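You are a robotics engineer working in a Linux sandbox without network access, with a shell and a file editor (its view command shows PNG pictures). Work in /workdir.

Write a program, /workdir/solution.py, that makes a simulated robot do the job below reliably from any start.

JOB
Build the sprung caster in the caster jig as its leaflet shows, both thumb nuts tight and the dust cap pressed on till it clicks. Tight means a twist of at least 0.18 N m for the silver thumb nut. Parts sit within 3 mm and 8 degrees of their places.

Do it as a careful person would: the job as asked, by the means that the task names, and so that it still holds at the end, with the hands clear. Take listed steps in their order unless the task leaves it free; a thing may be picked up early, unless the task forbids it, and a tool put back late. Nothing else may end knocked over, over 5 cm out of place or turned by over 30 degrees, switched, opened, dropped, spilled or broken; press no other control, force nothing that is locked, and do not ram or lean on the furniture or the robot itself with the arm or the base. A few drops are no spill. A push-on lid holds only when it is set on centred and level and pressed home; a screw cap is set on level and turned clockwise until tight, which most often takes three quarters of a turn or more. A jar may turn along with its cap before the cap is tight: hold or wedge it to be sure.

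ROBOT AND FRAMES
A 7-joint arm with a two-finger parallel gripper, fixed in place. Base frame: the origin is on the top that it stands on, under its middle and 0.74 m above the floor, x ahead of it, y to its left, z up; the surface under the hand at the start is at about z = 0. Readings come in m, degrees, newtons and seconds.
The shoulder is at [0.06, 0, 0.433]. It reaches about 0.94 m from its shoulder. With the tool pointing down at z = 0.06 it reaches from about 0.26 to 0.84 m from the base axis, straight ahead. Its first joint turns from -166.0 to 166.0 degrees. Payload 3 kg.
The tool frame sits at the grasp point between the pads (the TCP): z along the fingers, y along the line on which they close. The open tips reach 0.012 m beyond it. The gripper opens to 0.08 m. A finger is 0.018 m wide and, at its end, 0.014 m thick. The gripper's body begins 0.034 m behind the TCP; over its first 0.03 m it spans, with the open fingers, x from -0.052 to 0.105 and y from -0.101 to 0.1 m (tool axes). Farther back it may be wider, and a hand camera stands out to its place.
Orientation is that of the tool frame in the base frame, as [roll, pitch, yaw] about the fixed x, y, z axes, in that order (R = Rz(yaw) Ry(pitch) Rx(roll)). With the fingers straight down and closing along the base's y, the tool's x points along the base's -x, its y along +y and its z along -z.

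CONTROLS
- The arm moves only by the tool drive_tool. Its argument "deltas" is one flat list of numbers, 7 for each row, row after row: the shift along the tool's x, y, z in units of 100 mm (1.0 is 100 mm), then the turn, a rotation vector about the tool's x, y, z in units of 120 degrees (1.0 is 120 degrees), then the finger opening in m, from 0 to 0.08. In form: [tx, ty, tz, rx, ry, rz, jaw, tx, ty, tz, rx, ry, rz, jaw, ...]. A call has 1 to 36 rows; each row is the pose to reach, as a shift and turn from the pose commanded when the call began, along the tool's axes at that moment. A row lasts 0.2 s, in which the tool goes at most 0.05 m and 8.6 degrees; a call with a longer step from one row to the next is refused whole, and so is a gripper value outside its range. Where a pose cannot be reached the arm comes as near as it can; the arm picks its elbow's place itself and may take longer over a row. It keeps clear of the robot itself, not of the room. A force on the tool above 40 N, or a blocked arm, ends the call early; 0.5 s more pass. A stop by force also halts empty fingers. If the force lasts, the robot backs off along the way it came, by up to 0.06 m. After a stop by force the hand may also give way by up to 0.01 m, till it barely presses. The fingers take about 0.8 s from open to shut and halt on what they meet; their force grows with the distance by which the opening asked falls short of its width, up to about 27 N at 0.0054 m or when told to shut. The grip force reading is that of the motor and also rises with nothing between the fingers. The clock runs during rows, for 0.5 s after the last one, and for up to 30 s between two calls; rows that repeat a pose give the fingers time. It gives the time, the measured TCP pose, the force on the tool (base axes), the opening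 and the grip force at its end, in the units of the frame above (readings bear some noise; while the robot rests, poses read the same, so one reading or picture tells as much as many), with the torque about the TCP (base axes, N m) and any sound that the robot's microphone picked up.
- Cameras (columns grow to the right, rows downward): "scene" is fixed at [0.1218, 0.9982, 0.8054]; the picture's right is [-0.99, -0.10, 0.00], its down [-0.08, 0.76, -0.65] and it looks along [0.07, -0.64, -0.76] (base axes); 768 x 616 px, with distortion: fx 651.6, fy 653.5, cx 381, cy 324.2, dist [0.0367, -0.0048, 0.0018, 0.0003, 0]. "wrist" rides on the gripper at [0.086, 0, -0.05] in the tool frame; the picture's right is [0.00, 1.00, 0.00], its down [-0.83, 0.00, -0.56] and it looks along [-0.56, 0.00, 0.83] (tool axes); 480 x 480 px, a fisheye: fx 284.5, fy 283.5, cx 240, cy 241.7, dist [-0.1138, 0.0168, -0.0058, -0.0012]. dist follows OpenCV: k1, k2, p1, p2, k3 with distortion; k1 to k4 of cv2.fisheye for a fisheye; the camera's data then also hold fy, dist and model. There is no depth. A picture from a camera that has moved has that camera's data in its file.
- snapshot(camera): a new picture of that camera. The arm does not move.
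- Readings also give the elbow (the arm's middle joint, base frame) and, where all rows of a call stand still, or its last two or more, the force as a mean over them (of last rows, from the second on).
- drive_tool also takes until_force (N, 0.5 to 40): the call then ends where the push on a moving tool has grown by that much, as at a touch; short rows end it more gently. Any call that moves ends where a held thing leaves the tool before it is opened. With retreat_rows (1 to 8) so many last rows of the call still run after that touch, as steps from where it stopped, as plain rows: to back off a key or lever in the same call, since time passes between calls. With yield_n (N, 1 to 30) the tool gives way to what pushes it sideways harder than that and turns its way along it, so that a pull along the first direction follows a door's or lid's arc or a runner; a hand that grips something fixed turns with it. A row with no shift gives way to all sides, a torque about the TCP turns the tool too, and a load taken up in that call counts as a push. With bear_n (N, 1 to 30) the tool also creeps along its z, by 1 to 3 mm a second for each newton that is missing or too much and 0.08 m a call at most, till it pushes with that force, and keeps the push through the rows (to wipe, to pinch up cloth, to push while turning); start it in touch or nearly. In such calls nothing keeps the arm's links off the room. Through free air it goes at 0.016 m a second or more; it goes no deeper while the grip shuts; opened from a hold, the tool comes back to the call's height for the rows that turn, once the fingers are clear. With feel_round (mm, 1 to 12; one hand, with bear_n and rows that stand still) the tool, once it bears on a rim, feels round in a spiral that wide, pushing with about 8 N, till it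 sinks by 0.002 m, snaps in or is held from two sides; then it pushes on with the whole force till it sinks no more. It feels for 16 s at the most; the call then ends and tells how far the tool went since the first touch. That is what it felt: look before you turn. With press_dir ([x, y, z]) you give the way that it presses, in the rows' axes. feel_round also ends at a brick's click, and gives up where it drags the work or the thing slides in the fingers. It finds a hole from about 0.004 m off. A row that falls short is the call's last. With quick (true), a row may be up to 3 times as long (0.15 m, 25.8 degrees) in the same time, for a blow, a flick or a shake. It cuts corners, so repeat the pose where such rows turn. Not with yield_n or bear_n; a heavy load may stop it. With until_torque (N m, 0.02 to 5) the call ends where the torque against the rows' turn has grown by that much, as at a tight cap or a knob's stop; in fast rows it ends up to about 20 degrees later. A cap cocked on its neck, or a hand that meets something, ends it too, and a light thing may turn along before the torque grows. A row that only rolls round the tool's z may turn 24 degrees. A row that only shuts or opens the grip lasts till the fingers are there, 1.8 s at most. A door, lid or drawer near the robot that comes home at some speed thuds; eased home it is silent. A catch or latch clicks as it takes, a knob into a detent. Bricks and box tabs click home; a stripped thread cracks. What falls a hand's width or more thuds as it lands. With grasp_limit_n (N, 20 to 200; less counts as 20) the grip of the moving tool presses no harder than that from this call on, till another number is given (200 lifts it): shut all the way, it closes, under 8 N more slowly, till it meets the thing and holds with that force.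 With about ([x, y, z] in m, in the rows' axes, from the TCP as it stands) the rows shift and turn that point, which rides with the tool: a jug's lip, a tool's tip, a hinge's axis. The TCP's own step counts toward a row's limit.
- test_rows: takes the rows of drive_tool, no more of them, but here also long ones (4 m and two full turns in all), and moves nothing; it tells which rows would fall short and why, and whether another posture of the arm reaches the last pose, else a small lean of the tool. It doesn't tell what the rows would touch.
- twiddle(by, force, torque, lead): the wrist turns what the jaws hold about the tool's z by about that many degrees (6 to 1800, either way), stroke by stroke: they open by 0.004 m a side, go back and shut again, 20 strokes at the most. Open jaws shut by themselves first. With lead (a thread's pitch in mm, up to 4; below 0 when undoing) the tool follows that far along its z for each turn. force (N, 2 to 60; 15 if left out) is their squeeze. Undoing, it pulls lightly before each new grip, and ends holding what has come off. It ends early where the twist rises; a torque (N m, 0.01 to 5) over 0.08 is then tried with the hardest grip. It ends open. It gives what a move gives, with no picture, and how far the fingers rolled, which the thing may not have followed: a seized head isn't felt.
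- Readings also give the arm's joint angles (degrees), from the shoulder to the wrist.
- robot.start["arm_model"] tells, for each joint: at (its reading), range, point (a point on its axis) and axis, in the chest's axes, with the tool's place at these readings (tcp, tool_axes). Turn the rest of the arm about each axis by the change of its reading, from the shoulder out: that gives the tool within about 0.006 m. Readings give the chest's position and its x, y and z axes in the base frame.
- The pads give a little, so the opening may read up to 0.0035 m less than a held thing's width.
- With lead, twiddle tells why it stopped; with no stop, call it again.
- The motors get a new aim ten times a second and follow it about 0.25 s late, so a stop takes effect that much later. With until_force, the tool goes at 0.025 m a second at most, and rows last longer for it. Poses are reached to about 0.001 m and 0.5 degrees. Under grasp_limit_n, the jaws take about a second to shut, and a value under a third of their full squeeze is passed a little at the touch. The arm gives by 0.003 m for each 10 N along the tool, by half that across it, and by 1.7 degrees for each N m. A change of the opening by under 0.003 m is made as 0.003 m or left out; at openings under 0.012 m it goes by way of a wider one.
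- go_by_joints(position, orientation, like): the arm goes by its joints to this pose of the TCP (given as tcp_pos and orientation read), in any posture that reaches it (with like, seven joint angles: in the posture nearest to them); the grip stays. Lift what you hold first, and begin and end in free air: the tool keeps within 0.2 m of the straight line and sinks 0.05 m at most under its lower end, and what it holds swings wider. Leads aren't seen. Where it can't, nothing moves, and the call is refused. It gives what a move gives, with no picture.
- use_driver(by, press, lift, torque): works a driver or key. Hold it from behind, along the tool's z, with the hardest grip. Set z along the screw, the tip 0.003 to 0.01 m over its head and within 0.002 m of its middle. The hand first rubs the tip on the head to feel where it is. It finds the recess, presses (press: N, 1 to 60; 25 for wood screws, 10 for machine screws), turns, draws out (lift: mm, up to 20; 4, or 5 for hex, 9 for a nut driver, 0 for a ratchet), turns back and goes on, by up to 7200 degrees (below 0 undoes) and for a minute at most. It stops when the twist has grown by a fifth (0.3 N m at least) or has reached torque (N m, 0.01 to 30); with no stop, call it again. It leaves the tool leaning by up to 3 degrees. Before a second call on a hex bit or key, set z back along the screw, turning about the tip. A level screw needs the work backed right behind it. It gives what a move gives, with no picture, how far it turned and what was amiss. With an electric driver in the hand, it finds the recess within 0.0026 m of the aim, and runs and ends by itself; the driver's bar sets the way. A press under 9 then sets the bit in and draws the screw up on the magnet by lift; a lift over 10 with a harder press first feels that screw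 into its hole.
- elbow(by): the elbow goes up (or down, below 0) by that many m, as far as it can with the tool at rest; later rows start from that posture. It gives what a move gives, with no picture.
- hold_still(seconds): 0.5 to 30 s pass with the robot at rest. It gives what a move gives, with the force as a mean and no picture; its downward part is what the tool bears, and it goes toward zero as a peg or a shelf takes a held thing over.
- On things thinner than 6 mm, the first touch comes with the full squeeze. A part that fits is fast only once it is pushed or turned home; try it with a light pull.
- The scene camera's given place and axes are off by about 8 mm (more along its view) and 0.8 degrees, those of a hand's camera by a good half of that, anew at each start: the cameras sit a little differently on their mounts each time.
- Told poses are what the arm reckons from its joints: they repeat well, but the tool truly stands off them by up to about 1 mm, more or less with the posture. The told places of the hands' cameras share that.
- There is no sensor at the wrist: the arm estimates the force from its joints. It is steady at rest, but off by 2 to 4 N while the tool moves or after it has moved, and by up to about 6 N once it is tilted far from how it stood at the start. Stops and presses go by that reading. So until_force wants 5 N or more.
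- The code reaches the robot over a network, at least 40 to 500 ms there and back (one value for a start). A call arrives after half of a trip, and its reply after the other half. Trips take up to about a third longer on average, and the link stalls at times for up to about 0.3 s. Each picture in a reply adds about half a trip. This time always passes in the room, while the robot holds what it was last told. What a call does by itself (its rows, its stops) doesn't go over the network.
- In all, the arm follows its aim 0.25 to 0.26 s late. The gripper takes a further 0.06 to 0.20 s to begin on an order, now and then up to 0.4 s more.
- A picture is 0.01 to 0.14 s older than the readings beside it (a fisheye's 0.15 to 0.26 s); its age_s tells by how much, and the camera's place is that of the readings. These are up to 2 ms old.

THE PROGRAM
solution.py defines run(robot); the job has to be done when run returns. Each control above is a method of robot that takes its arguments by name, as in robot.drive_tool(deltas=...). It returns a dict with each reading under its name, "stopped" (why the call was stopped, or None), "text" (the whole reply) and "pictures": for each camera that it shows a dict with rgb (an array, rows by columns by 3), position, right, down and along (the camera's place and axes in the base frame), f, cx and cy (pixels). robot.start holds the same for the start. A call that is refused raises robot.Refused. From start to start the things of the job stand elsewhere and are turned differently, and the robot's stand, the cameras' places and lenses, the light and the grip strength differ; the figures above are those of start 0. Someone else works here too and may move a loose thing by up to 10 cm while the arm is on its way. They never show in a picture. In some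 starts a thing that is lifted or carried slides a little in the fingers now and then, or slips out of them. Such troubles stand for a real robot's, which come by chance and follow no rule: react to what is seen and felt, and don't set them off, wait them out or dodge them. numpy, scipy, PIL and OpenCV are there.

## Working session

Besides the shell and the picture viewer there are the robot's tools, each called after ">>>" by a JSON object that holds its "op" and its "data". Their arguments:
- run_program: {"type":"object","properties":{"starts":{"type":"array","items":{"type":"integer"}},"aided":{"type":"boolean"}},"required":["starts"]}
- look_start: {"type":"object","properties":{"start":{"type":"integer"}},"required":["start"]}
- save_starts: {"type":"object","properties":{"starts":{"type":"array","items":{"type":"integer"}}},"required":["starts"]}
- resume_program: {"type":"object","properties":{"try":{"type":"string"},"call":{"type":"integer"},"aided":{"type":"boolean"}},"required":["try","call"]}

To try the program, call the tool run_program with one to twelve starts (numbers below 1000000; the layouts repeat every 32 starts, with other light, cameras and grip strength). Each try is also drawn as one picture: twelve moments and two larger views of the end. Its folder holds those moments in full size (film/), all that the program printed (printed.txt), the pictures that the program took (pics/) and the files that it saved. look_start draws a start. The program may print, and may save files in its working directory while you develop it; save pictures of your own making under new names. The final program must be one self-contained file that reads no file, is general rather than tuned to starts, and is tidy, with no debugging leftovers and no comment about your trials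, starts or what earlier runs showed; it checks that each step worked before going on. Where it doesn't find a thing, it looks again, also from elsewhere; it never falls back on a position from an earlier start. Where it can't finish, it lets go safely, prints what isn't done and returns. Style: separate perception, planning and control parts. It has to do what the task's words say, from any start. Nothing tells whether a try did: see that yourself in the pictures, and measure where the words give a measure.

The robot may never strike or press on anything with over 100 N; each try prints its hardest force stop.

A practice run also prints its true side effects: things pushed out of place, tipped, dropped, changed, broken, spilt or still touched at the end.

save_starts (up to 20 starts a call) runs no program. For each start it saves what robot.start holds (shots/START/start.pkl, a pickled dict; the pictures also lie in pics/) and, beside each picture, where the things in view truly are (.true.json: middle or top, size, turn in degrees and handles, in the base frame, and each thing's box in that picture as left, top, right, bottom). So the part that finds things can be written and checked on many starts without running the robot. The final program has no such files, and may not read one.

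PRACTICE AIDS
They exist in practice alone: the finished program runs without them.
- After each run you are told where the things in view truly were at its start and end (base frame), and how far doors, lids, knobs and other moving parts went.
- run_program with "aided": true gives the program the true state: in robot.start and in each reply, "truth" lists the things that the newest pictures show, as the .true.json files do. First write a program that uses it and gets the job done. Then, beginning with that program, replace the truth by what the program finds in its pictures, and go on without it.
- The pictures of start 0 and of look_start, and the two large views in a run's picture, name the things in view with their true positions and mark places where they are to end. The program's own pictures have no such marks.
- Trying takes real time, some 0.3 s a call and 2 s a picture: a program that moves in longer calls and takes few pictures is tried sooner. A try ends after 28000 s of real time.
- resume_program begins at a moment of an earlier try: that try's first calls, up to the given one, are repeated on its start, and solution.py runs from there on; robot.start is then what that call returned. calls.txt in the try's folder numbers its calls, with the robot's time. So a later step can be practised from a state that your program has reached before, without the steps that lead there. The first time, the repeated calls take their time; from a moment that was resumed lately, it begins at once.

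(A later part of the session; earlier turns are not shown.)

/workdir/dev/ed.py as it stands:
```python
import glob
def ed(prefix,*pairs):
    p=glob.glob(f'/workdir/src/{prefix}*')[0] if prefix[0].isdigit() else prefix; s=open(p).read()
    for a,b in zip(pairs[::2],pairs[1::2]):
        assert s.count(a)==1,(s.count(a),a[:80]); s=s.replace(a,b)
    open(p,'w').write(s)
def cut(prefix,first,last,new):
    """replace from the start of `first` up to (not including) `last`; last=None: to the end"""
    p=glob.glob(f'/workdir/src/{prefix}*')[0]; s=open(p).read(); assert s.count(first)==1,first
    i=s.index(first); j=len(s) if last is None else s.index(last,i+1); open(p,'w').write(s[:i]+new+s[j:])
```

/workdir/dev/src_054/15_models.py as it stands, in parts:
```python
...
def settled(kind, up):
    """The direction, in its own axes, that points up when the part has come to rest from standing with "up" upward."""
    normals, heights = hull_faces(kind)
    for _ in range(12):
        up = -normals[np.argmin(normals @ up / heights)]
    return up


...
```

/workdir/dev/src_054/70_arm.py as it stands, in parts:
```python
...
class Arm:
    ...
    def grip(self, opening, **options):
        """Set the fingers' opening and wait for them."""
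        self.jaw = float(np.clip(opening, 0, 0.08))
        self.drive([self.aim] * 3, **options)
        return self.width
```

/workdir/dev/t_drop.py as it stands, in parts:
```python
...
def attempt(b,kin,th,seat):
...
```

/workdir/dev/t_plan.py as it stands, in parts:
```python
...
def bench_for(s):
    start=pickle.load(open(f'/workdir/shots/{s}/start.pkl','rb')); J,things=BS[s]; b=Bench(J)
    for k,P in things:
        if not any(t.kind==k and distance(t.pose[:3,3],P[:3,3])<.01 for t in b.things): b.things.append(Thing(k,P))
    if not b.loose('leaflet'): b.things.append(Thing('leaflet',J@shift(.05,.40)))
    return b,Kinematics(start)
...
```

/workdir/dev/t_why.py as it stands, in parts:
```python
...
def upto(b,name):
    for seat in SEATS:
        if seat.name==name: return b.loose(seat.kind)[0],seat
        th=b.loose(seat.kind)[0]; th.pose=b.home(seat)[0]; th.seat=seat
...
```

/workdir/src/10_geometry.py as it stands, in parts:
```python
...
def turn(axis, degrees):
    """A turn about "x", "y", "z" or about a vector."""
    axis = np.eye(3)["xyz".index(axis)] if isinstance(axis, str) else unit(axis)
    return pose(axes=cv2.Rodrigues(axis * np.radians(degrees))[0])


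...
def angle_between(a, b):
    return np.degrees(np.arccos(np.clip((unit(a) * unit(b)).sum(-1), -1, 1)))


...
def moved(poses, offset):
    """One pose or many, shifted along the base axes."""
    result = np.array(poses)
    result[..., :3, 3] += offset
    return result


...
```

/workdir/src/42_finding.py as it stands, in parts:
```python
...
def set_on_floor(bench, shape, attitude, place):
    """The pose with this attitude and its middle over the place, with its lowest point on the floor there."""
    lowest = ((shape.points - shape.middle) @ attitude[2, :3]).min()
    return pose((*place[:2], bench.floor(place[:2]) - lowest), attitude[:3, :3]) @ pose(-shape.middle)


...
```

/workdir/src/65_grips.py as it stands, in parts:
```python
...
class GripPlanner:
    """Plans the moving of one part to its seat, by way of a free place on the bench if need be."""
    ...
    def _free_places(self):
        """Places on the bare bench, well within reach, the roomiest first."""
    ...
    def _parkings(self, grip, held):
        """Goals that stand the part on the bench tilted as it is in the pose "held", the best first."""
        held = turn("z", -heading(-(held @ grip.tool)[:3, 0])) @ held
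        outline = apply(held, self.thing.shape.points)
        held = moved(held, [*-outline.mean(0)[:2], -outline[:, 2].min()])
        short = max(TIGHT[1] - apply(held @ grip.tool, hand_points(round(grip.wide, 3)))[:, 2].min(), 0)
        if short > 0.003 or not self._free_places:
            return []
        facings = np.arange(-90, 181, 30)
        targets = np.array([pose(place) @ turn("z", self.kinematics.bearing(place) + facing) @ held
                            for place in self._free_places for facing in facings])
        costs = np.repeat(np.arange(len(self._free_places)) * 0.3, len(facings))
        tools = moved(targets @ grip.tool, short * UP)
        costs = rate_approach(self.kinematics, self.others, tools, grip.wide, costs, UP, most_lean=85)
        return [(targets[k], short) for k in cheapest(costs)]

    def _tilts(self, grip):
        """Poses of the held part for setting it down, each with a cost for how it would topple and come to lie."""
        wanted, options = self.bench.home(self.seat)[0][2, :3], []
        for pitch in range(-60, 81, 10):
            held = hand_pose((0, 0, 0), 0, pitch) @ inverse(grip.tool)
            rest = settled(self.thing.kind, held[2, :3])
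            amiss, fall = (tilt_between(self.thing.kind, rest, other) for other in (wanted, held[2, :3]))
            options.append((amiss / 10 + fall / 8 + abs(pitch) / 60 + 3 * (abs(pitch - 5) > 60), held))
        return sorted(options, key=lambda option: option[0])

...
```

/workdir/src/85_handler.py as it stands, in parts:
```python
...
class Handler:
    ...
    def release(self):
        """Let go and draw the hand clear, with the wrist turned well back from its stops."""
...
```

```bash
cd /workdir; cat src/15_models.py | sed -n 1,199p; cat dev/t_sh3.py; ls runs/055_start450 | head -30
```

```text
# =============================================================================
# What the things look like (millimetres; round parts have their axis along z)
# =============================================================================

JIG_TOP = 28.0
AXLE, PIVOT, PIN = (0.0, 0.0), (62.2, 18.1), (68.2, -9.0)
STUD_TOP, PIN_TOP, STEM_HEIGHT, STEM_ROOT, STEM_TIP = 62.8, 52.6, 20.0, 43.0, 89.0
ALONG_X = turn("y", 90)


def rod(radius, bottom, top, chamfer, pieces=8):
    return [(radius, z, 0) for z in np.linspace(bottom, top - chamfer, pieces + 1)] + [(radius - chamfer, top, 0.7)]


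def jig_shape():
    shape = Shape().prism(rectangle(-76, 76, -56, 56, (24, 18)), 0, JIG_TOP, weight=0.4, creases=(0, 0.7))
    pins = [(-44.7, 17.1, 9), (-44.7, -19.9, 9), (26.8, 37.9, 9), (38.2, -29.1, 9), (54.9, -13.3, 9),
            (67.6, 37.4, 22), (67.6, -4.1, 22)]
    for x, y, height in pins:
        top = JIG_TOP + height
        profile = [(5.1, JIG_TOP, 0), (5.1, (JIG_TOP + top - 3.8) / 2, 0), (5.1, top - 3.8, 0), (3.3, top, 0.7)]
        shape.lathe(profile, (x, y), count=16)
    shape.prism(rectangle(60.5, 73.6, 3.6, 29.7, (4, 8)), JIG_TOP, JIG_TOP + 5.8)
    shape.prism(rectangle(-36.8, 33.8, -52.7, -40.2, (20, 4)), JIG_TOP - 0.1, JIG_TOP, weight=0.7, creases=(0, 1))
    for corner in rectangle(-67.6, 67.6, -47.6, 47.6, (1, 1)):
        shape.mark(circle(5.2, corner, 12), JIG_TOP, weight=0.5)
    return shape


def plate_shape():
    shape = Shape().prism(belt([(*AXLE, 16.9), (*PIN, 12.9), (*PIVOT, 15.9)]), 0, 5.8)
    return shape.mark(circle(6.3, (34.1, 3.0)), 5.8).mark(circle(6.3, (34.1, 3.0)), 0, -1)


def studded_leg_shape():
    shape = plate_shape()
    for centre, radius, top in ((AXLE, 3.85, STUD_TOP), (PIVOT, 3.85, STUD_TOP), (PIN, 2.9, PIN_TOP)):
        shape.lathe(rod(radius, 5.8, top, 0.7), centre, count=16)
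    return shape


def plain_leg_shape():
    shape = plate_shape()
    for centre, radius in ((AXLE, 4.2), (PIVOT, 4.2), (PIN, 3.5)):
        shape.mark(circle(radius, centre, 16), 5.8).mark(circle(radius, centre, 16), 0, -1)
    return shape


def crown_shape():
    nose = circle(15, count=24)[6:19]
    outline = divided(np.vstack([nose, [(STEM_ROOT, -15), (STEM_ROOT, 15)]]), [1] * 12 + [10, 8, 10])
    shape = Shape().prism(outline, 0, 40, layers=6).mark(circle(4.1, count=16), 40).mark(circle(4.1, count=16), 0, -1)
    return shape.lathe(rod(5.85, STEM_ROOT, STEM_TIP, 1), (-STEM_HEIGHT, 0), at=ALONG_X, count=16)


def round_shape(profile, rings, open_top=True, count=24):
    """A round part, centred on its middle, with rings that show on its flat ends."""
    shape = Shape().lathe(profile, count=count)
    for radius, weight in rings:
        shape.mark(circle(radius, count=count), profile[0][1], -1, weight=weight)
        if open_top:
            shape.mark(circle(radius, count=count), profile[-1][1], weight=weight)
    return shape


def tube_profile(radius, length, chamfer, pieces=2):
    heights = np.linspace(chamfer - length / 2, length / 2 - chamfer, pieces + 1)
    side = [(radius, z, 0.6 * (k in (0, pieces))) for k, z in enumerate(heights)]
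    return [(radius - chamfer, -length / 2, 0), *side, (radius - chamfer, length / 2, 0)]


def nut_shape():
    shape = Shape().lathe([(7.8, -7.9, 0.5), (7.8, -5, 0), (7.8, -2.6, 0.5)], weight=0.6)
    shape.lathe([(12.25, -2.7, 1.1), (12.3, 2.5, 0), (12.25, 7.7, 1.1)])
    return shape.mark(circle(4.3), 7.7).mark(circle(4.1), -7.9, -1)


def wheel_shape():
    half = [(21.7, 14.8), (25.8, 12), (28.6, 7)]
    profile = [(r, -z, 0) for r, z in half] + [(29, 0, 0)] + [(r, z, 0) for r, z in half[::-1]]
    return round_shape(profile, [(17.3, 1), (11.2, 1)], count=32)


PEGS = {"wide board": [(-80, 70), (-25, 70), (-80, 0), (-25, 0), (62, -80), (12, 36)], "narrow board": [(62, 90)]}
RAILS = {"wide board": (-75, -13), "narrow board": (-20, 20)}


def board_shape(kind, length, width, ribs=()):
    shape = Shape().prism(rectangle(-length / 2, length / 2, -width / 2, width / 2, (24, 24)), 0, 10, creases=(0.3, 0.5))
    for x0, x1, y0, y1, top in [(x - 4, x + 4, -105, -45, 18) for x in RAILS[kind]] + list(ribs):
        shape.prism(rectangle(x0, x1, y0, y1, ((x1 - x0) // 4, (y1 - y0) // 4)), 10, top, weight=0.2)
    for centre in PEGS[kind]:
        shape.lathe([(6, 10, 0), (6, 18, 0.5)], centre, weight=0.5, count=12)
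        shape.lathe([(2.6, 18, 0), (2.6, 23, 0.5)], centre, weight=0.3, count=8)
    return shape


CAP_PROFILE = [(15.5, -9, 0.4), (16, -8.5, 0), (16, -1, 0), (16, 5.3, 0), (14.6, 8.2, 0), (12.3, 9.2, 0.1)]
SHAPES = {
    "jig": jig_shape(),
    "studded leg": studded_leg_shape(),
    "plain leg": plain_leg_shape(),
    "crown": crown_shape(),
    "spacer": round_shape(tube_profile(7.25, 7.8, 0.35), [(4.3, 1)]),
    "bearing": round_shape(tube_profile(10.85, 7, 0.1), [(4.15, 0.6), (6.2, 1), (9.3, 1)]),
    "tube": round_shape(tube_profile(6.25, 9.9, 0.4), [(4.3, 0.4)]),
    "wheel": wheel_shape(),
    "bumper": round_shape(tube_profile(10.9, 39, 1.4, 8), [(4.7, 0.7)]),
    "nut": nut_shape(),
    "barrel": round_shape(tube_profile(15.95, 36, 0.9, 8), [(7.35, 0.7)]),
    "cap": round_shape(CAP_PROFILE, [(6.5, 0.4)], open_top=False),
    "wide board": board_shape("wide board", 209.4, 229.4),
    "narrow board": board_shape("narrow board", 169.4, 229.4,
                                [(x0, x1, y, y + 4, 14) for x0, x1 in ((-72, -36), (-4, 14)) for y in (60, 86)]),
}

ROUND = ("spacer", "bearing", "tube", "wheel", "bumper", "nut", "barrel", "cap")
END_FOR_END = {kind: turn("x", 180) for kind in ("spacer", "bearing", "tube", "wheel", "bumper", "barrel")}
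END_FOR_END["crown"] = shift(z=0.04) @ turn("x", 180)
BALANCE_POINT = {"studded leg": (39, 4, 11), "plain leg": (37, 3, 3), "crown": (19, 0, 20), "nut": (0, 0, 1.7)}


@lru_cache(None)
def hull_faces(kind):
    """The outward normals of the faces of the part's hull, and how far each is from its balance point."""
    planes = ConvexHull(SHAPES[kind].corners()).equations
    return planes[:, :3], -planes[:, :3] @ BALANCE_POINT.get(kind, (0, 0, 0)) * MM - planes[:, 3]


def settled(kind, up):
    """The direction, in its own axes, that points up when the part has come to rest from standing with "up" upward."""
    normals, heights = hull_faces(kind)
    for _ in range(12):
        up = -normals[np.argmin(normals @ up / heights)]
    return up


def tilt_between(kind, up, other):
    """How far the part must tip from one upward direction to the other; a round part's rolling doesn't count."""
    return abs(angle_between(up, UP) - angle_between(other, UP)) if kind in ROUND else angle_between(up, other)


def alike_poses(kind, where):
    """The poses in which the part looks and fits the same; a round part's y axis is made level."""
    poses = [where] + ([where @ END_FOR_END[kind]] if kind in END_FOR_END else [])
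    return [frame(p[:3, 3], p[:3, 2], UP + (0.001, 0, 0)) for p in poses] if kind in ROUND else poses


BENCH_FRONT = -0.39
LEAFLET_LEAN = 58.6
SHAPES["leaflet"] = Shape().prism(rectangle(-210, 210, 0, 305, (30, 24)), -2, 0, creases=(0, 0),
                                  at=shift(y=-0.0965, z=0.002) @ turn("x", LEAFLET_LEAN))

# Blocks are (x0, x1, y0, y1, z0, z1). What is bolted to the bench with the jig is given in the jig's frame,
# the robot's own stand in the base frame and the hand in the tool's frame.
FIXTURES = [(-538, -237, 148, 487, 0, 102), (345, 572, 166, 446, 0, 18), (345, 560, 180, 215, 0, 205),
            (375, 545, 210, 400, 0, 125), (-656, -463, -99, 133, 0, 11), (-656, -488, -85, 125, 0, 26),
            (-520, -482, 85, 122, 0, 56), (-640, -560, 20, 125, 0, 75)]
WALLS = [(-800, 700, 505, 700, 0, 600), (612, 700, -450, 505, 0, 600)]
STAND = [(-210, 152, -133, 220, 58, 102), (-110, 110, -110, 110, 0, 58), (-90, 140, -75, 90, 100, 400)]
HAND_BODY = [(-23, 23, -101, 101, -100, -34), (-53, -23, -17, 17, -90, -36), (23, 80, -8, 8, -100, -66),
             (-47, 47, -47, 47, -270, -100), (-36, 36, -96, 102, -165, -100)]
CAMERA_HOUSING = ((-16, 16, -16, 16, -28, 0), shift(0.086, 0, -0.05) @ turn("y", -34.2))
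FINGER_TIP = 0.012
FINGER = [(-9.3, 9.3, 0, 14.5, -9, 12), (-10, 10, 3, 21, -18, -9), (-11, 11, 6, 28, -34, -18)]


def finger_blocks(opening):
    half = opening / MM / 2
    return [(x0, x1, *sorted((side * (half + y0), side * (half + y1))), z0, z1)
            for x0, x1, y0, y1, z0, z1 in FINGER for side in (-1, 1)]


def block_shape(blocks):
    shape = Shape()
    for x0, x1, y0, y1, z0, z1 in blocks:
        shape.prism(rectangle(x0, x1, y0, y1, (1, 1)), z0, z1)
    return shape


def block_surface(block, spacing):
    """Points all over a block's faces, in metres."""
    ticks = [np.linspace(a, b, int((b - a) / spacing) + 2) for a, b in np.reshape(block, (3, 2))]
    grid = np.stack(np.meshgrid(*ticks, indexing="ij"), -1)
    outer = np.ones(grid.shape[:3], bool)
    outer[1:-1, 1:-1, 1:-1] = False
    return grid[outer] * MM


# Where the kitting boards hold their parts, in the board's frame.
KIT = {
    "wide board": [("spacer", shift(-0.080, 0, 0.022)), ("spacer", shift(-0.025, 0, 0.022)),
                   ("bearing", shift(-0.080, 0.070, 0.0215)), ("bearing", shift(-0.025, 0.070, 0.0215)),
                   ("tube", shift(0.062, -0.080, 0.023))],
    "narrow board": [("plain leg", shift(-0.0325, -0.0745, 0.018)), ("crown", shift(-0.040, 0, 0.010)),
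                     ("barrel", shift(-0.054, 0.075, 0.0256) @ ALONG_X), ("cap", shift(0.005, 0.075, 0.0256) @ ALONG_X)],
}
from t_sh2 import *
rng=np.random.default_rng(int(sys.argv[1])); ims=[]; N=int(sys.argv[2]); n_no=0; n_ok=0
for k in range(N):
    s=int(rng.integers(32)); b,kin=bench_for(s); th,seat=upto(b,'plain leg')
    while True:
        place=b.jig[:3,3]+rng.uniform(-.14,.14,3)
        P=set_on_floor(b,th.shape,turn('z',rng.uniform(0,360)),place); pts=apply(P,th.shape.points)
        if (Obstacles(b,(th,)).relief(BARE).under(pts)<pts[:,2]+.0005).all() and pts[:,2].min()<.02: break
    th.pose=P
    if GripPlanner(kin,b,th,seat).picks: continue
    n_no+=1; ok,note=attempt2(b,kin,th,seat); n_ok+=ok; print(s,ok,note[:200],flush=True)
    if not ok and len(ims)<6:
        th.pose=P; S=ShovePlanner(kin,b,th); im=pic(b,th,S,S.shoves()[:2]); cv2.putText(im,f'{s} r{distance(th.middle[:2],kin.shoulder[:2]):.2f} bearing {kin.bearing(th.middle):.0f}',(5,20),0,.6,(0,200,255),1); ims.append(cv2.resize(im,(440,440)))
print(n_ok,'of',n_no,'of',N)
while len(ims)%3 or not ims: ims.append(np.zeros((440,440,3),np.uint8))
cv2.imwrite('v.png',np.vstack([np.hstack(ims[k:k+3]) for k in range(0,len(ims),3)]))
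calls.txt
ck00.pkl
ck01.pkl
ck02.pkl
ck03.pkl
ck04.pkl
ck05.pkl
ck06.pkl
ck07.pkl
ck08.pkl
ck09.pkl
film
film.png
log.txt
pics
printed.txt
solution.py
v002.pkl
v005.pkl
v008.pkl
v011.pkl
v014.pkl
v017.pkl
v020.pkl
v023.pkl
v026.pkl
v029.pkl
v033.pkl
v036.pkl
v039.pkl
```

View /workdir/runs/055_start450/film.png

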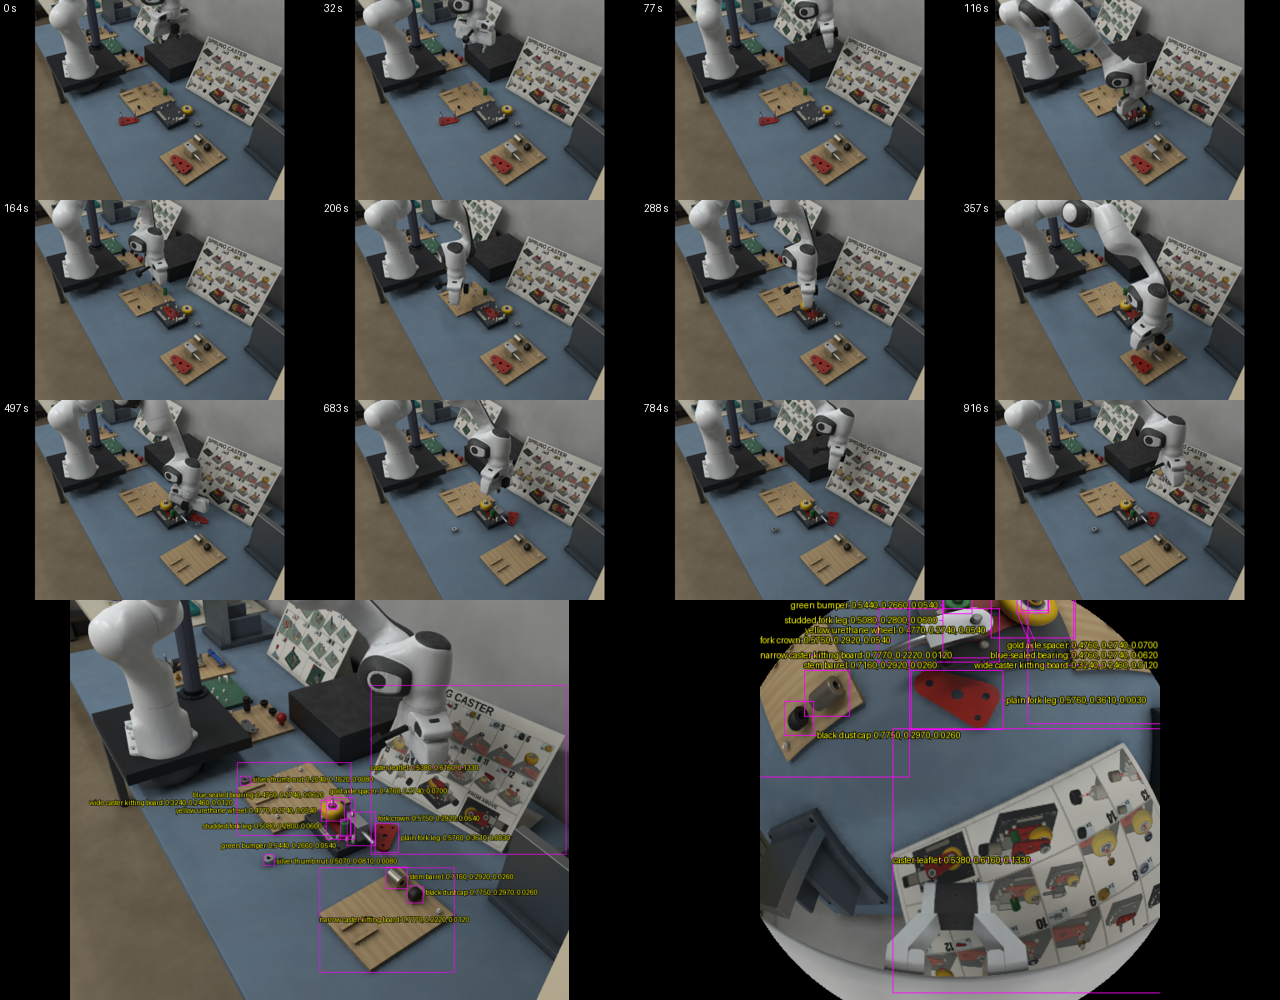

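```bash
cd /workdir/dev; cat t_sh2.py | head -40; cat t_shove.py | head -30; grep -l 'plain leg.*tilt 180' ../runs/*/log.txt
```

```text
from t_shove import *
import cv2
def pic(b,th,S,extra=()):
    R=Obstacles(b).relief(BARE); c=th.middle; g=np.arange(-.25,.25,.001)
    X,Y=np.meshgrid(c[0]+g,c[1]-g); H=R.under(np.dstack([X,Y,0*X])); im=cv2.applyColorMap(np.clip(np.sqrt(H/.12)*255,0,255).astype(np.uint8),cv2.COLORMAP_BONE)
    px=lambda p:(int((p[0]-c[0]+.25)*1000),int((c[1]-p[1]+.25)*1000))
    T,cs,W=S._starts()
    for t,w in zip(T,W): cv2.line(im,px(t[:3,3]),px(t[:3,3]+w*.006),(0,255,0),1)
    for a,e,M in extra:
        cv2.arrowedLine(im,px(a[:3,3]),px(e[:3,3]),(0,255,255),1,tipLength=.1)
        cv2.polylines(im,[cv2.convexHull(np.array([px(p) for p in apply(M,S.outline)],np.int32))],True,(0,0,255),1)
    return im
if __name__=='__main__':
    b,kin=bench_for(17); th,seat=upto(b,'plain leg'); th.pose=set_on_floor(b,th.shape,turn('z',-99),np.array([.194,.405,0]))
    S=ShovePlanner(kin,b,th); T,c,W=S._starts(); print(len(T),np.round(c[::60],1)); sh=S.shoves(); print(len(sh))
    rate=grip_rater(kin,S.others,th,[th])
    for r in (0,-30,-60,-90,30,60):
        print(r,[np.round(rate(planar_motions(S.centre,np.array([[dx,dy,np.radians(r)] for dx in (0,-.02,-.04,-.06,-.08)]))),1).tolist() for dy in (-.06,0,.06)])
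    cv2.imwrite('v.png',pic(b,th,S,sh[:3]))
"""offline: parts dropped near the jig; how often is there no grip, and does a shove help?"""
from t_drop import *
def attempt2(b,kin,th,seat):
    note=''
    for k in range(7):
        P=GripPlanner(kin,b,th,seat); d=next(P.direct(),None)
        if d: return True,note+st(d.grip)
        p=next(P.by_parking(),None) or next(P.by_rough_grip(),None)
        if p is None:
            t0=time.time(); sh=ShovePlanner(kin,b,th).shoves()
            if not sh: return False,note+f'NONE{len(P.picks)} {time.time()-t0:.0f}s'
            a,e,M=sh[0]; m=th.middle; th.pose=M@th.pose
            note+=f'SHOVE(len{distance(a[:3,3],e[:3,3])*1000:.0f} d{((th.middle-m)[:2]*1000).round()} r{heading(M[:3,0]):.0f} n{len(sh)} {time.time()-t0:.0f}s) '; continue
        note+=park(b,th,p)+' '
    return False,note+'LOOP'
if __name__=='__main__':
  rng=np.random.default_rng(int(sys.argv[2])); N=int(sys.argv[1])
  if sys.argv[3]=='433':
    b,kin=bench_for(17); th,seat=upto(b,'plain leg'); th.pose=set_on_floor(b,th.shape,turn('z',-99),np.array([.194,.405,0])); print(attempt2(b,kin,th,seat)); sys.exit()
  for name in sys.argv[3:]:
    seat=next(x for x in SEATS if x.name.startswith(name)); kind=seat.kind; res=[]
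    ups=[UP] if 'leg' in kind else resting_ups(kind) if kind not in ROUND else [settled(kind,unit(u)) for u in ([.01,0,1],[1,0,0])]
    for k in range(N):
        s=int(rng.integers(32)); b,kin=bench_for(s); th,seat=upto(b,seat.name); up=ups[k%len(ups)]
        while True:
            place=b.jig[:3,3]+rng.uniform(-.14,.14,3)
            P=set_on_floor(b,th.shape,turn('z',rng.uniform(0,360))@turn_onto(up,UP),place); pts=apply(P,th.shape.points)
            if (Obstacles(b,(th,)).relief(BARE).under(pts)<pts[:,2]+.0005).all() and pts[:,2].min()<.02: break
        th.pose=P; at=apply(inverse(b.jig),th.middle).round(3); ok,note=attempt2(b,kin,th,seat); res.append((ok,'SHOVE' in note))
        if 'SHOVE' in note or not ok: print('   ',s,at,note[:230],flush=True)
../runs/055_start458/log.txt
../runs/055_start465/log.txt
```

```bash
cd /workdir; cat src/85_handler.py | sed -n 1,175p
```

```text
# =============================================================================
# Control: handling the parts
# =============================================================================

class Handler:
    """Takes parts, sets them down, puts them into their seats and fastens them."""

    THREAD_PITCH, TIGHT_TORQUE = 1.25, 0.25

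    def __init__(self, rig):
        self.rig, self.arm = rig, rig.arm
        self.grip, self.support = None, 0.0
        self.target, self.short = None, 0.0

    def _move(self, target, speed, **options):
        """A move that has to go through."""
        stop = self.arm.move(target, speed, **options)
        if stop:
            raise Setback(f"the hand was held up: {stop}")

    def _rise(self):
        arm = self.arm
        way = way_in(arm.aim)
        arm.move(moved(arm.aim, way * 0.02), 0.04)
        arm.move(moved(arm.aim, way * (HOVER - 0.02)), rest=2)

    def _descend(self, tool, gently):
        """Bring the open fingers down to this pose; a light touch just before it does no harm."""
        arm, way = self.arm, way_in(tool)
        self._move(moved(tool, way * 0.03), 0.1, rest=1)
        rows = line(arm.aim, moved(tool, way * 0.008), 0.025)
        stop = arm.drive(rows + line(rows[-1], tool, 0.006 if gently else 0.02) + [tool] * 2, until_force=10)
        lag = (tool - arm.tool)[:3, 3]
        if stop and np.linalg.norm(lag) > 0.0025:
            raise Setback(f"the hand was held up: {stop}")
        if not stop and np.linalg.norm(lag) > 0.0012:
            arm.move(moved(tool, lag), 0.005, rest=1, until_force=6)

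    def _close(self, grip):
        if abs(self.arm.grip(0) - grip.width) > 0.004:
            raise Setback(f"the fingers closed to {self.arm.width / MM:.1f} mm instead of {grip.width / MM:.1f}")

    def _open_and_rise(self, opening):
        self.arm.grip(opening)
        self._rise()

    def _check_hold(self):
        """Make sure that the part is still between the fingers. If not, open them, lest they have closed on something else."""
        rig = self.rig
        if rig.held is not None and self.arm.width < self.grip.width - 0.004:
            thing = rig.held
            self.release()
            rig.bench.lose(thing, thing.middle)
            raise Slip(f"the {thing.kind} has slipped out of the fingers")

    def _follow(self, thing, views):
        views.append(self.rig.bench.focus(self.rig.snap(), thing.middle))
        if not track(thing, views):
            thing.steady = False
            raise Setback(f"the {thing.kind} is not where it was")

    def grasp(self, thing, grip, views):
        """Close the fingers on the part. Tells whether the hand could get to it at all."""
        rig, arm, tool = self.rig, self.arm, thing.pose @ grip.tool
        self.grip, arm.jaw = grip, grip.wide
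        if not rig.travel(moved(tool, way_in(tool) * HOVER), onward=[tool]):
            return False
        self._follow(thing, views)
        tool = pose((thing.pose @ grip.tool)[:3, 3], tool[:3, :3]) if grip.style == "rough" else thing.pose @ grip.tool
        try:
            self._descend(moved(tool, -UP * SINK.get(thing.kind, 0)), gently=grip.style == "rough" or thing.kind in SINK)
            self._follow(thing, views)
            self._close(grip)
        except Setback:
            thing.steady = False
            thing.failed_grips.append(tool)
            self._open_and_rise(grip.wide)
            raise
        in_hand = inverse(arm.tool) @ thing.pose
        centred = shift(y=-apply(in_hand, grip.tool[:3, 3])[1]) @ in_hand
        rig.held, view = thing, rig.bench.focus(rig.snap(), thing.middle)
        rig.in_hand, self.support = track_in_hand(thing.shape, view, centred, (1, 1, 0.1, 0.5, 0.3, 1.5))
        return True

    def lift(self):
        """Raise the part, by way of a step aside if something hangs over it."""
        rig, arm, thing = self.rig, self.arm, self.rig.held
        rig.bench.empty_holders.add(thing.holder)
        thing.holder, thing.failed_grips = None, []
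        aside = rig.obstacles().way_out(arm.aim, rig.opening, rig.load())
        if aside is not None:
            arm.move(moved(arm.aim, (aside - arm.aim)[2, 3] * UP), 0.02)
            arm.move(aside, 0.02, until_force=10)
        self._rise()
        self._check_hold()

    def release(self):
        """Let go and draw the hand clear, with the wrist turned well back from its stops."""
        rig, arm = self.rig, self.arm
        rig.held.pose, rig.held = arm.tool @ rig.in_hand, None
        self._open_and_rise(self.grip.loose)
        wrist = np.degrees(arm.joints[6])
        if not -185 < wrist < 95:
            rig.travel(arm.aim @ turn("z", np.clip(wrist, -150, 60) - wrist))

    def _look_at_load(self):
        """Take a picture and renew from it how the part sits in the fingers."""
        rig = self.rig
        self._check_hold()
        view, shape = rig.snap(), rig.held.shape
        rig.in_hand, support = track_in_hand(shape, view, rig.in_hand, (0.3, 0.3, 1.5, 0.3, 0.7, 0.3))
        if support < 0.75 * self.support:
            slid, support_if_slid = slid_in_hand(shape, view, rig.in_hand)
            rig.in_hand = slid if support_if_slid > support + 0.15 else rig.in_hand
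        return view.behind(shape, view.tool @ rig.in_hand)

    def park(self, goals):
        """Stand the part on the bench, at the first of the goals that the hand can get to."""
        rig, arm = self.rig, self.arm

        def tool(height):
            return moved(target @ inverse(rig.in_hand), height * UP)

        for target, short in goals[:8]:
            if rig.travel(tool(HOVER), onward=[tool(short)]):
                self._look_at_load()
                self._move(tool(0.006), 0.06, rest=1)
                arm.move(tool(short or -0.002), 0.004, until_force=6)
                self._check_hold()
                rig.held.steady = False
                return self.release()
        raise Setback("there is no way to a free place")

    def haul(self, board, haul):
        """Pull a board along by its peg or rail. Tells whether the hand could get to that at all."""
        rig, arm, tool = self.rig, self.arm, board.pose @ haul.grip.tool
        way = [moved(tool, step) for step in haul.shifts]
        arm.jaw = haul.grip.wide
        if not rig.travel(moved(tool, way_in(tool) * HOVER), onward=way):
            return False
        rig.bench.hauled_from.setdefault(board.kind, board.pose)
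        try:
            self._descend(tool, gently=True)
            self._close(haul.grip)
            arm.drive([row for a, b in zip(way, way[1:]) for row in line(a, b, 0.02)] + way[-1:] * 2, until_force=26)
            rig.bench.move_board(board, haul.motions[np.argmin(distance(haul.shifts, (arm.tool - tool)[:3, 3]))])
        finally:
            self._open_and_rise(haul.grip.wide)
        return True

    def shove(self, thing, start, end, motion):
        """Push a part along the floor with the shut fingers. Tells whether the hand could get to it at all."""
        arm = self.arm
        arm.jaw = 0.0
        if not self.rig.travel(moved(start, HOVER * UP), onward=[start, end]):
            return False
        thing.steady = False
        thing.failed_grips.append(start)
        try:
            self._descend(start, gently=True)
            if not arm.move(end, 0.015, rest=2, until_force=12):
                thing.pose, thing.failed_grips = motion @ thing.pose, []
            arm.move(moved(arm.aim, 0.004 * unit((start - end)[:3, 3])), 0.02)
        finally:
            self._rise()
        return True

    def _seat_tool(self, seat, gap):
        """The tool's pose with the part that far out of its seat."""
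        home, way = self.rig.bench.home(seat)
        return moved(home @ self.target @ inverse(self.rig.in_hand), way * gap)

    def _gap(self, seat):
```

```bash
cd /workdir/dev; cat t_drop.py | head -40; grep -n -E 'tilt 180|grasp plain|park|push plain' ../runs/055_start465/log.txt | cut -c1-170 | tail -14
cat > t_flip.py <<'E'
from t_drop import *
for s in (10,2,17,4):
    b,kin=bench_for(s); th,seat=upto(b,'plain leg'); P=GripPlanner(kin,b,th,seat); place=P._free_places[0]
    for yaw in (0,90,180,270):
        th.pose=set_on_floor(b,th.shape,turn('z',yaw)@turn('x',180),place); P=GripPlanner(kin,b,th,seat)
        best={g.style:(c,w,g) for c,w,g in reversed(P.picks)}
        rows=[]
        for c,w,g in best.values():
            for more,held in P._tilts(g):
                rest=settled('plain leg',held[2,:3])
                if rest[2]>-.5: rows.append((round(c+more,1),round(c,1),str(g.style)[:60],round(float(rest[2]),1),round(angle_between(held[2,:3],UP)),g,held))
        rows.sort(key=lambda r:r[0]); stay=min(c+P._tilts(g)[0][0] for c,w,g in best.values())
        print(s,yaw,'best',round(stay,1),'n flips',len(rows))
        for r in rows[:3]: print('    ',r[:5],len(P._parkings(r[5],r[6])))
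E
python t_flip.py
```

```text
"""offline: can the planner recover a part dropped in any attitude?"""
from t_plan import *
from t_why import upto
from collections import Counter
def st(g): return g.style if g.style=='rough' else str(g.style).replace(' ','')
def park(b,th,p):
    T=p.goals[0][0]; th.pose=T@turn_onto(settled(th.kind,T[2,:3]),T[2,:3]); th.pose=set_on_floor(b,th.shape,pose(axes=th.pose[:3,:3]),th.middle)
    return f'park({st(p.grip)},t{angle_between(T[:3,2],UP):.0f}>{angle_between(th.pose[:3,2],UP):.0f})'
def attempt(b,kin,th,seat):
    note=''
    for k in range(6):
        P=GripPlanner(kin,b,th,seat); d=next(P.direct(),None)
        if d: return True,note+st(d.grip)
        p=next(P.by_parking(),None) or next(P.by_rough_grip(),None)
        if p is None: return False,note+f'NONE{len(P.picks)}'
        note+=park(b,th,p)+' '
    return False,note+'LOOP'
if __name__=='__main__':
  rng=np.random.default_rng(1); N=int(sys.argv[1])
  for name in sys.argv[2:]:
    seat=next(x for x in SEATS if x.name.startswith(name)); kind=seat.kind
    ups=resting_ups(kind) if kind not in ROUND else [settled(kind,unit(u)) for u in ([.01,0,1],[.01,0,-1],[1,0,0])]
    for up in ups:
        res=[]
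        for k in range(N):
            s=int(rng.integers(32)); b,kin=bench_for(s); th,seat=upto(b,seat.name)
            while True:
                place=th.middle+(b.jig[:3,3]-th.middle)*rng.uniform()+rng.normal(0,.04,3)
                P=set_on_floor(b,th.shape,turn('z',rng.uniform(0,360))@turn_onto(up,UP),place); pts=apply(P,th.shape.points)
                if (Obstacles(b,(th,)).relief(BARE).under(pts)<pts[:,2]+.0005).all(): break
            th.pose=P; ok,note=attempt(b,kin,th,seat); res.append(ok)
            if k<1 or not ok: print('   ',s,th.middle.round(2),note[:230],flush=True)
        print(name,np.round(up,2),sum(res),'of',N,flush=True)
117:[258 t392] park done (26s)
158:[340 t536] grasp plain leg True style (((33, 3.168, 3), 275.5), -10, 6) w48.7 twist 100 lean 10 (27s)
176:[395 t635] grasp plain leg True style (((33, 3.168, 3), 275.5), 0, 10.6) w47.6 twist 207 lean 0 (25s)
187:[441 t712] inspect plain leg v438,441 d[ 11.3 -18.3   0. ] r[  73.9 -163.9   -0.1] at [112.9 370.9   2.9] tilt 180 steady True s0.58 TRUE[-4.9 -1.9  0.1] tilt 0 (14s)
192:[449 t726] grasp plain leg True style (((33, 3.168, 3), 275.5), 180, 10.6) w47.3 twist 37 lean 0 (23s)
194:[459 t739] park done (17s)
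200:[473 t760] grasp plain leg True style (((33, 3.168, 3), 275.5), 0, 10.6) w47.3 twist 211 lean 0 (21s)
216:[521 t847] grasp plain leg True style (((24, 2.3040000000000003, 3), 275.5), 0, 10.6) w44.9 twist 15 lean 0 (20s)
230:[555 t894] grasp plain leg True style (((24, 2.3040000000000003, 3), 275.5), 0, 10.6) w44.9 twist 10 lean 0 (19s)
233:[564 t908] push plain leg True gap -0.0 short 0 twist 34 F[-1.3 -1.5  4.1] (20s)
10 0 best 21.9 n flips 21
     (np.float64(21.9), np.float64(7.6), '(-8, ((33, 3.168, 3), 95.5), 160, 11.5)', 1.0, 80) 0
     (np.float64(22.8), np.float64(8.8), '(8, ((33, 3.168, 3), 275.5), -140, 11.5)', 1.0, 80) 0
     (np.float64(22.9), np.float64(9.8), '(-8, ((24, 2.3040000000000003, 3), 95.5), 150, 11.5)', 1.0, 70) 0
10 90 best 22.4 n flips 27
     (np.float64(22.4), np.float64(8.4), '(8, ((33, 3.168, 3), 275.5), -140, 11.5)', 1.0, 80) 0
     (np.float64(23.9), np.float64(9.9), '(8, ((24, 2.3040000000000003, 3), 275.5), -140, 11.5)', 1.0, 80) 0
     (np.float64(23.9), np.float64(9.9), '(8, ((42, 4.032, 3), 275.5), -140, 11.5)', 1.0, 80) 0
10 180 best 22.0 n flips 9
     (np.float64(22.0), np.float64(7.6), '(-8, ((33, 3.168, 3), 95.5), 160, 11.5)', 1.0, 80) 0
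     (np.float64(23.5), np.float64(9.2), '(-8, ((42, 4.032, 3), 95.5), 160, 11.5)', 1.0, 80) 46
     (np.float64(23.5), np.float64(9.1), '(-8, ((24, 2.3040000000000003, 3), 95.5), 160, 11.5)', 1.0, 80) 0
10 270 best 21.2 n flips 18
     (np.float64(21.2), np.float64(8.1), '(-8, ((33, 3.168, 3), 95.5), 150, 11.5)', 1.0, 70) 0
     (np.float64(21.6), np.float64(7.2), '(-8, ((33, 3.168, 3), 95.5), 160, 11.5)', 1.0, 80) 0
     (np.float64(22.3), np.float64(8.1), '(-8, ((33, 3.168, 3), 95.5), 150, 11.5)', 1.0, 80) 53
2 0 best 21.7 n flips 27
     (np.float64(21.7), np.float64(8.6), '(-8, ((33, 3.168, 3), 95.5), 150, 11.5)', 1.0, 70) 0
     (np.float64(22.3), np.float64(7.9), '(-8, ((33, 3.168, 3), 95.5), 160, 11.5)', 1.0, 80) 0
     (np.float64(22.5), np.float64(8.5), '(8, ((33, 3.168, 3), 275.5), -140, 11.5)', 1.0, 80) 0
2 90 best 22.9 n flips 24
     (np.float64(22.9), np.float64(8.9), '(8, ((33, 3.168, 3), 275.5), -140, 11.5)', 1.0, 80) 0
     (np.float64(24.4), np.float64(11.3), '(-8, ((33, 3.168, 3), 95.5), 150, 11.5)', 1.0, 70) 0
     (np.float64(24.4), np.float64(10.4), '(8, ((24, 2.3040000000000003, 3), 275.5), -140, 11.5)', 1.0, 80) 0
2 180 best 21.5 n flips 9
     (np.float64(21.5), np.float64(7.2), '(-8, ((33, 3.168, 3), 95.5), 160, 11.5)', 1.0, 80) 0
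     (np.float64(23.0), np.float64(8.7), '(-8, ((42, 4.032, 3), 95.5), 160, 11.5)', 1.0, 80) 34
     (np.float64(23.0), np.float64(8.7), '(-8, ((24, 2.3040000000000003, 3), 95.5), 160, 11.5)', 1.0, 80) 0
2 270 best 21.6 n flips 27
     (np.float64(21.6), np.float64(8.5), '(-8, ((33, 3.168, 3), 95.5), 150, 11.5)', 1.0, 70) 0
     (np.float64(21.9), np.float64(7.5), '(-8, ((33, 3.168, 3), 95.5), 160, 11.5)', 1.0, 80) 0
     (np.float64(22.7), np.float64(8.5), '(-8, ((33, 3.168, 3), 95.5), 150, 11.5)', 1.0, 80) 44
17 0 best 21.6 n flips 24
     (np.float64(21.6), np.float64(8.6), '(-8, ((33, 3.168, 3), 95.5), 150, 11.5)', 1.0, 70) 0
     (np.float64(22.0), np.float64(7.6), '(-8, ((33, 3.168, 3), 95.5), 160, 11.5)', 1.0, 80) 0
     (np.float64(22.7), np.float64(8.6), '(-8, ((33, 3.168, 3), 95.5), 150, 11.5)', 1.0, 80) 53
17 90 best 22.4 n flips 27
     (np.float64(22.4), np.float64(8.4), '(8, ((33, 3.168, 3), 275.5), -140, 11.5)', 1.0, 80) 0
     (np.float64(22.6), np.float64(9.5), '(-8, ((33, 3.168, 3), 95.5), 150, 11.5)', 1.0, 70) 0
     (np.float64(23.2), np.float64(8.8), '(-8, ((33, 3.168, 3), 95.5), 160, 11.5)', 1.0, 80) 0
17 180 best 23.3 n flips 27
     (np.float64(23.3), np.float64(10.3), '(-8, ((33, 3.168, 3), 95.5), 150, 11.5)', 1.0, 70) 0
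     (np.float64(23.3), np.float64(9.3), '(8, ((33, 3.168, 3), 275.5), -140, 11.5)', 1.0, 80) 0
     (np.float64(23.6), np.float64(9.3), '(-8, ((33, 3.168, 3), 95.5), 160, 11.5)', 1.0, 80) 0
17 270 best 23.7 n flips 3
     (np.float64(29.8), np.float64(6.4), '(-8, ((33, 3.168, 3), 95.5), 170, 11.5)', -0.0, 90) 0
     (np.float64(31.3), np.float64(7.9), '(-8, ((42, 4.032, 3), 95.5), 170, 11.5)', -0.0, 90) 46
     (np.float64(31.3), np.float64(7.9), '(-8, ((24, 2.3040000000000003, 3), 95.5), 170, 11.5)', -0.0, 90) 0
4 0 best 19.6 n flips 24
     (np.float64(21.5), np.float64(8.4), '(-8, ((33, 3.168, 3), 95.5), 150, 11.5)', 1.0, 70) 0
     (np.float64(22.0), np.float64(7.7), '(-8, ((33, 3.168, 3), 95.5), 160, 11.5)', 1.0, 80) 0
     (np.float64(22.6), np.float64(8.4), '(-8, ((33, 3.168, 3), 95.5), 150, 11.5)', 1.0, 80) 39
4 90 best 19.2 n flips 27
     (np.float64(22.4), np.float64(8.4), '(8, ((33, 3.168, 3), 275.5), -140, 11.5)', 1.0, 80) 0
     (np.float64(23.8), np.float64(9.8), '(8, ((42, 4.032, 3), 275.5), -140, 11.5)', 1.0, 80) 0
     (np.float64(23.9), np.float64(9.9), '(8, ((24, 2.3040000000000003, 3), 275.5), -140, 11.5)', 1.0, 80) 0
4 180 best 19.6 n flips 3
     (np.float64(30.2), np.float64(6.8), '(-8, ((33, 3.168, 3), 95.5), 170, 11.5)', -0.0, 90) 0
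     (np.float64(31.7), np.float64(8.3), '(-8, ((42, 4.032, 3), 95.5), 170, 11.5)', -0.0, 90) 37
     (np.float64(31.7), np.float64(8.3), '(-8, ((24, 2.3040000000000003, 3), 95.5), 170, 11.5)', -0.0, 90) 0
4 270 best 19.2 n flips 3
     (np.float64(29.7), np.float64(6.3), '(-8, ((33, 3.168, 3), 95.5), 170, 11.5)', -0.0, 90) 0
     (np.float64(31.2), np.float64(7.8), '(-8, ((42, 4.032, 3), 95.5), 170, 11.5)', -0.0, 90) 37
     (np.float64(31.2), np.float64(7.8), '(-8, ((24, 2.3040000000000003, 3), 95.5), 170, 11.5)', -0.0, 90) 0
```

```bash
cd /workdir/dev; python - <<'E'
from ed import *
ed('65',"options.append((amiss / 10 + fall / 8 + abs(pitch) / 60 + 3 * (abs(pitch - 5) > 60), held))",
 "options.append((amiss / 10 + 8 * (amiss > 150) + fall / 8 + abs(pitch) / 60 + 3 * (abs(pitch - 5) > 60), held))")
E
cat > t_flip2.py <<'E'
from t_drop import *
rng=np.random.default_rng(0)
for s in (10,2,17,4,5,21,9,30):
    b,kin=bench_for(s); th,seat=upto(b,'plain leg'); P=GripPlanner(kin,b,th,seat); place=P._free_places[0]
    for k in range(2):
        th.pose=set_on_floor(b,th.shape,turn('z',rng.uniform(0,360))@turn('x',180),place)
        print(s,*attempt(b,kin,th,seat),flush=True)
E
timeout 280 python t_flip2.py | cut -c1-260; cat src/../../src/80_scout.py 2>/dev/null | head -0; sed -n 60,170p ../src/80_scout.py
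```

```text
10 False park((-8,((42,4.032,3),95.5),170,11.5),t90>90) NONE0
10 True park((-8,((33,3.168,3),95.5),150,11.5),t80>0) (((33,3.168,3),275.5),0,10.6)
2 True park((-8,((33,3.168,3),95.5),150,11.5),t80>0) (((33,3.168,3),95.5),0,10.6)
2 True park((-8,((33,3.168,3),95.5),150,11.5),t80>0) (((33,3.168,3),95.5),0,10.6)
17 False park((-8,((42,4.032,3),95.5),170,11.5),t90>90) NONE0
17 True park((-8,((33,3.168,3),95.5),150,11.5),t80>0) (((33,3.168,3),275.5),0,10.6)
4 False park((((33,3.168,3),95.5),180,10.6),t180>180) park((((33,3.168,3),95.5),180,10.6),t180>180) park((((33,3.168,3),95.5),180,10.6),t180>180) park((((33,3.168,3),95.5),180,10.6),t180>180) park((((33,3.168,3),95.5),180,10.6),t180>180) park((((33,3.168,3),95
4 False park((((33,3.168,3),95.5),180,10.6),t180>180) park((((33,3.168,3),95.5),180,10.6),t180>180) park((((33,3.168,3),95.5),180,10.6),t180>180) park((((33,3.168,3),95.5),180,10.6),t180>180) park((((33,3.168,3),95.5),180,10.6),t180>180) park((((33,3.168,3),95
5 True park((-8,((33,3.168,3),95.5),150,11.5),t80>0) (((33,3.168,3),95.5),0,10.6)
5 True park((-8,((33,3.168,3),95.5),150,11.5),t80>0) (((33,3.168,3),95.5),0,10.6)
21 True park((-8,((42,4.032,3),95.5),160,11.5),t80>0) (((33,3.168,3),275.5),0,10.6)
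21 True park((-8,((42,4.032,3),95.5),160,11.5),t80>0) (((33,3.168,3),275.5),0,10.6)
9 True park((8,((33,3.168,3),275.5),180,11.5),t180>180) park((-8,((42,4.032,3),95.5),160,11.5),t80>0) (((33,3.168,3),275.5),0,10.6)
9 True park((-8,((33,3.168,3),95.5),150,11.5),t80>0) (((33,3.168,3),275.5),0,10.6)
30 True park((((33,3.168,3),95.5),180,10.6),t180>180) park((-8,((42,4.032,3),95.5),160,11.5),t80>0) (((33,3.168,3),95.5),0,10.6)
30 True park((-8,((33,3.168,3),95.5),150,11.5),t80>0) (((33,3.168,3),95.5),0,10.6)
        sighting = max(filter(None, found), key=lambda s: s.merit)
        if sighting.merit < 0.45:
            return None
        thing.pose, thing.steady = sighting.pose, sighting.flat
        return views

    def inspect_board(self, board):
        if not track_board(self.rig.bench, self.rig.look(board.middle, range_=0.22), board):
            self.survey()

    def inspect_host(self, seat):
        """Measure the seat from above, and make sure that the caster still lies in the jig."""
        rig, bench = self.rig, self.rig.bench
        for swing in (0, 90, 90):
            view = rig.look(bench.home(seat)[0][:3, 3], heading(-rig.arm.aim[:3, 0]) + swing, 0.15)
            if track_assembly(bench, view, seat):
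                return
        raise Impasse("the caster no longer lies in the jig")

    def _found_on_peg(self, kind):
        """Look whether a ring that slipped as it was lifted has dropped back onto its peg."""
        bench = self.rig.bench
        for board, place in bench.emptied_pegs(kind):
            with suppress(Setback):
                view = self.rig.look(apply(board.pose, place[:3, 3]))
                track_board(bench, view, board)
                thing = Thing(kind, board.pose @ place)
                if not bench.is_doubted(thing) and sits_on_peg(thing, bench.focus(view, thing.middle)):
                    bench.things.append(thing)
                    return True
        return False

    def _sightings(self, kind, zoom):
        """Sightings of such parts: round the place where one was last seen, on top of the caster, then farther afield."""
        rig, bench = self.rig, self.rig.bench

        def swept(area, range_):
            views = list(rig.sweep(bench.spots(area), range_ / zoom))
            return sightings(bench, views, kind, area) if views else []

        if kind in bench.last_seen:
            yield from swept(bench.area_round(bench.last_seen[kind], 0.15), 0.22)
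            top = apply(bench.jig, 0.06 * UP)
            views = [rig.look(top, rig.arm.kinematics.bearing(top) + twist, 0.2 / zoom, 20) for twist in (-70, 20, 110)]
            yield from (s for s in sightings(bench, views, kind, JIG_AREA, PERCHES) if s.merit > 0.55)
        yield from swept(WORK_AREA, 0.25)
        yield from swept(WHOLE_BENCH, 0.33)

    def search(self, kind, zoom=1.0):
        """Look for the missing parts of this kind."""
        bench, doubtful = self.rig.bench, []
        if self._found_on_peg(kind):
            return
        for sighting in self._sightings(kind, zoom):
            thing = Thing(kind, sighting.pose, steady=False)
            with suppress(Setback):
                if bench.is_doubted(thing):
                    doubtful.append(thing)
                elif self.inspect(thing):
                    bench.things.append(thing)
            if bench.missing(kind) <= 0:
                return
        bench.things += doubtful[:1]

    def locate(self, kind):
        """A loose part of this kind, freshly seen from close by, and the pictures of it."""
        bench = self.rig.bench
        for thing in bench.loose(kind):
            if len(thing.failed_grips) > 2:
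                bench.doubt(thing)
        for attempt in range(4):
            if bench.missing(kind) > 0:
                self.search(kind)
            if not bench.loose(kind):
                self.search(kind, zoom=1.2)
            if not bench.loose(kind):
                raise Impasse(f"no {kind} can be found")
            thing = min(bench.loose(kind), key=lambda t: distance(t.middle, bench.jig[:3, 3]))
            views = self.inspect(thing)
            if views:
                return thing, views
            if attempt == 0:
                self.survey()
            else:
                bench.lose(thing, thing.middle)
        raise Setback(f"no {kind} shows clearly")

    def check(self, thing, seat):
        """Tell whether the part that was just let go is home, and give the pictures that show it."""
        rig, bench = self.rig, self.rig.bench
        middle = apply(bench.home(seat)[0], thing.shape.middle)
        thing.pose, views = bench.home(seat)[0], []
        for attempt in range(3):
            if attempt:
                view = rig.look(middle, heading(-rig.arm.aim[:3, 0]) + 90, 0.15, 35)
            else:
                view = rig.look(middle, range_=0.15) if seat.host == "crown" else rig.snap()
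                track_assembly(bench, view.behind(thing.shape, thing.pose), seat)
            views.append(bench.focus(view, middle))
            gap, where, support = gap_in_seat(bench, views, seat)
            if support > 0.45 and (gap < self.HOME or attempt):
                break
        else:
            bench.lose(thing, middle)
            self.search(thing.kind)
            if support < 0.35 or bench.missing(thing.kind) <= 0:
                raise Setback(f"the {seat.name} doesn't show in its seat")
            bench.things.append(thing)
        thing.steady = gap < self.HOME
        thing.pose = moved(where, -gap * bench.home(seat)[1]) if thing.steady else where
        return thing.steady, views
```

```bash
cd /workdir/dev; grep -n -A16 '^class Thing' ../src/40_bench.py; python - <<'E'
from ed import *
ed('65',"options.append((amiss / 10 + 8 * (amiss > 150) + fall / 8 + abs(pitch) / 60 + 3 * (abs(pitch - 5) > 60), held))",
 "no_nearer = amiss > (45 if self.thing.kind == \"plain leg\" else 150)\n            options.append(((26 if no_nearer else amiss / 10) + fall / 8 + abs(pitch) / 60 + 3 * (abs(pitch - 5) > 60), held))",
 """len(facings))
        tools = moved(targets @ grip.tool, short * UP)
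""","""len(facings))
        for earlier in self.thing.parkings:
            costs += 3 * (np.abs(targets - earlier)[:, :3, :3].max((1, 2)) < 0.6)
        tools = moved(targets @ grip.tool, short * UP)
""")
ed('85',"""                rig.held.steady = False
                return self.release()""","""                rig.held.steady = False
                rig.held.parkings.append(target)
                return self.release()""")
E
```

```text
7:class Thing:
8-    """A thing on the bench. It is "steady" when it is known to rest squarely, on the floor or in its holder."""
9-
10-    def __init__(self, kind, where, steady=True, holder=None):
11-        self.kind, self.pose, self.steady, self.holder = kind, where, steady, holder
12-        self.shape = SHAPES[kind]
13-        self.seat = None
14-        self.failed_grips = []
15-
16-    @property
17-    def middle(self):
18-        return apply(self.pose, self.shape.middle)
19-
20-
21-class Bench:
22-    """The jig, the furniture round it and the things found so far."""
23-
```

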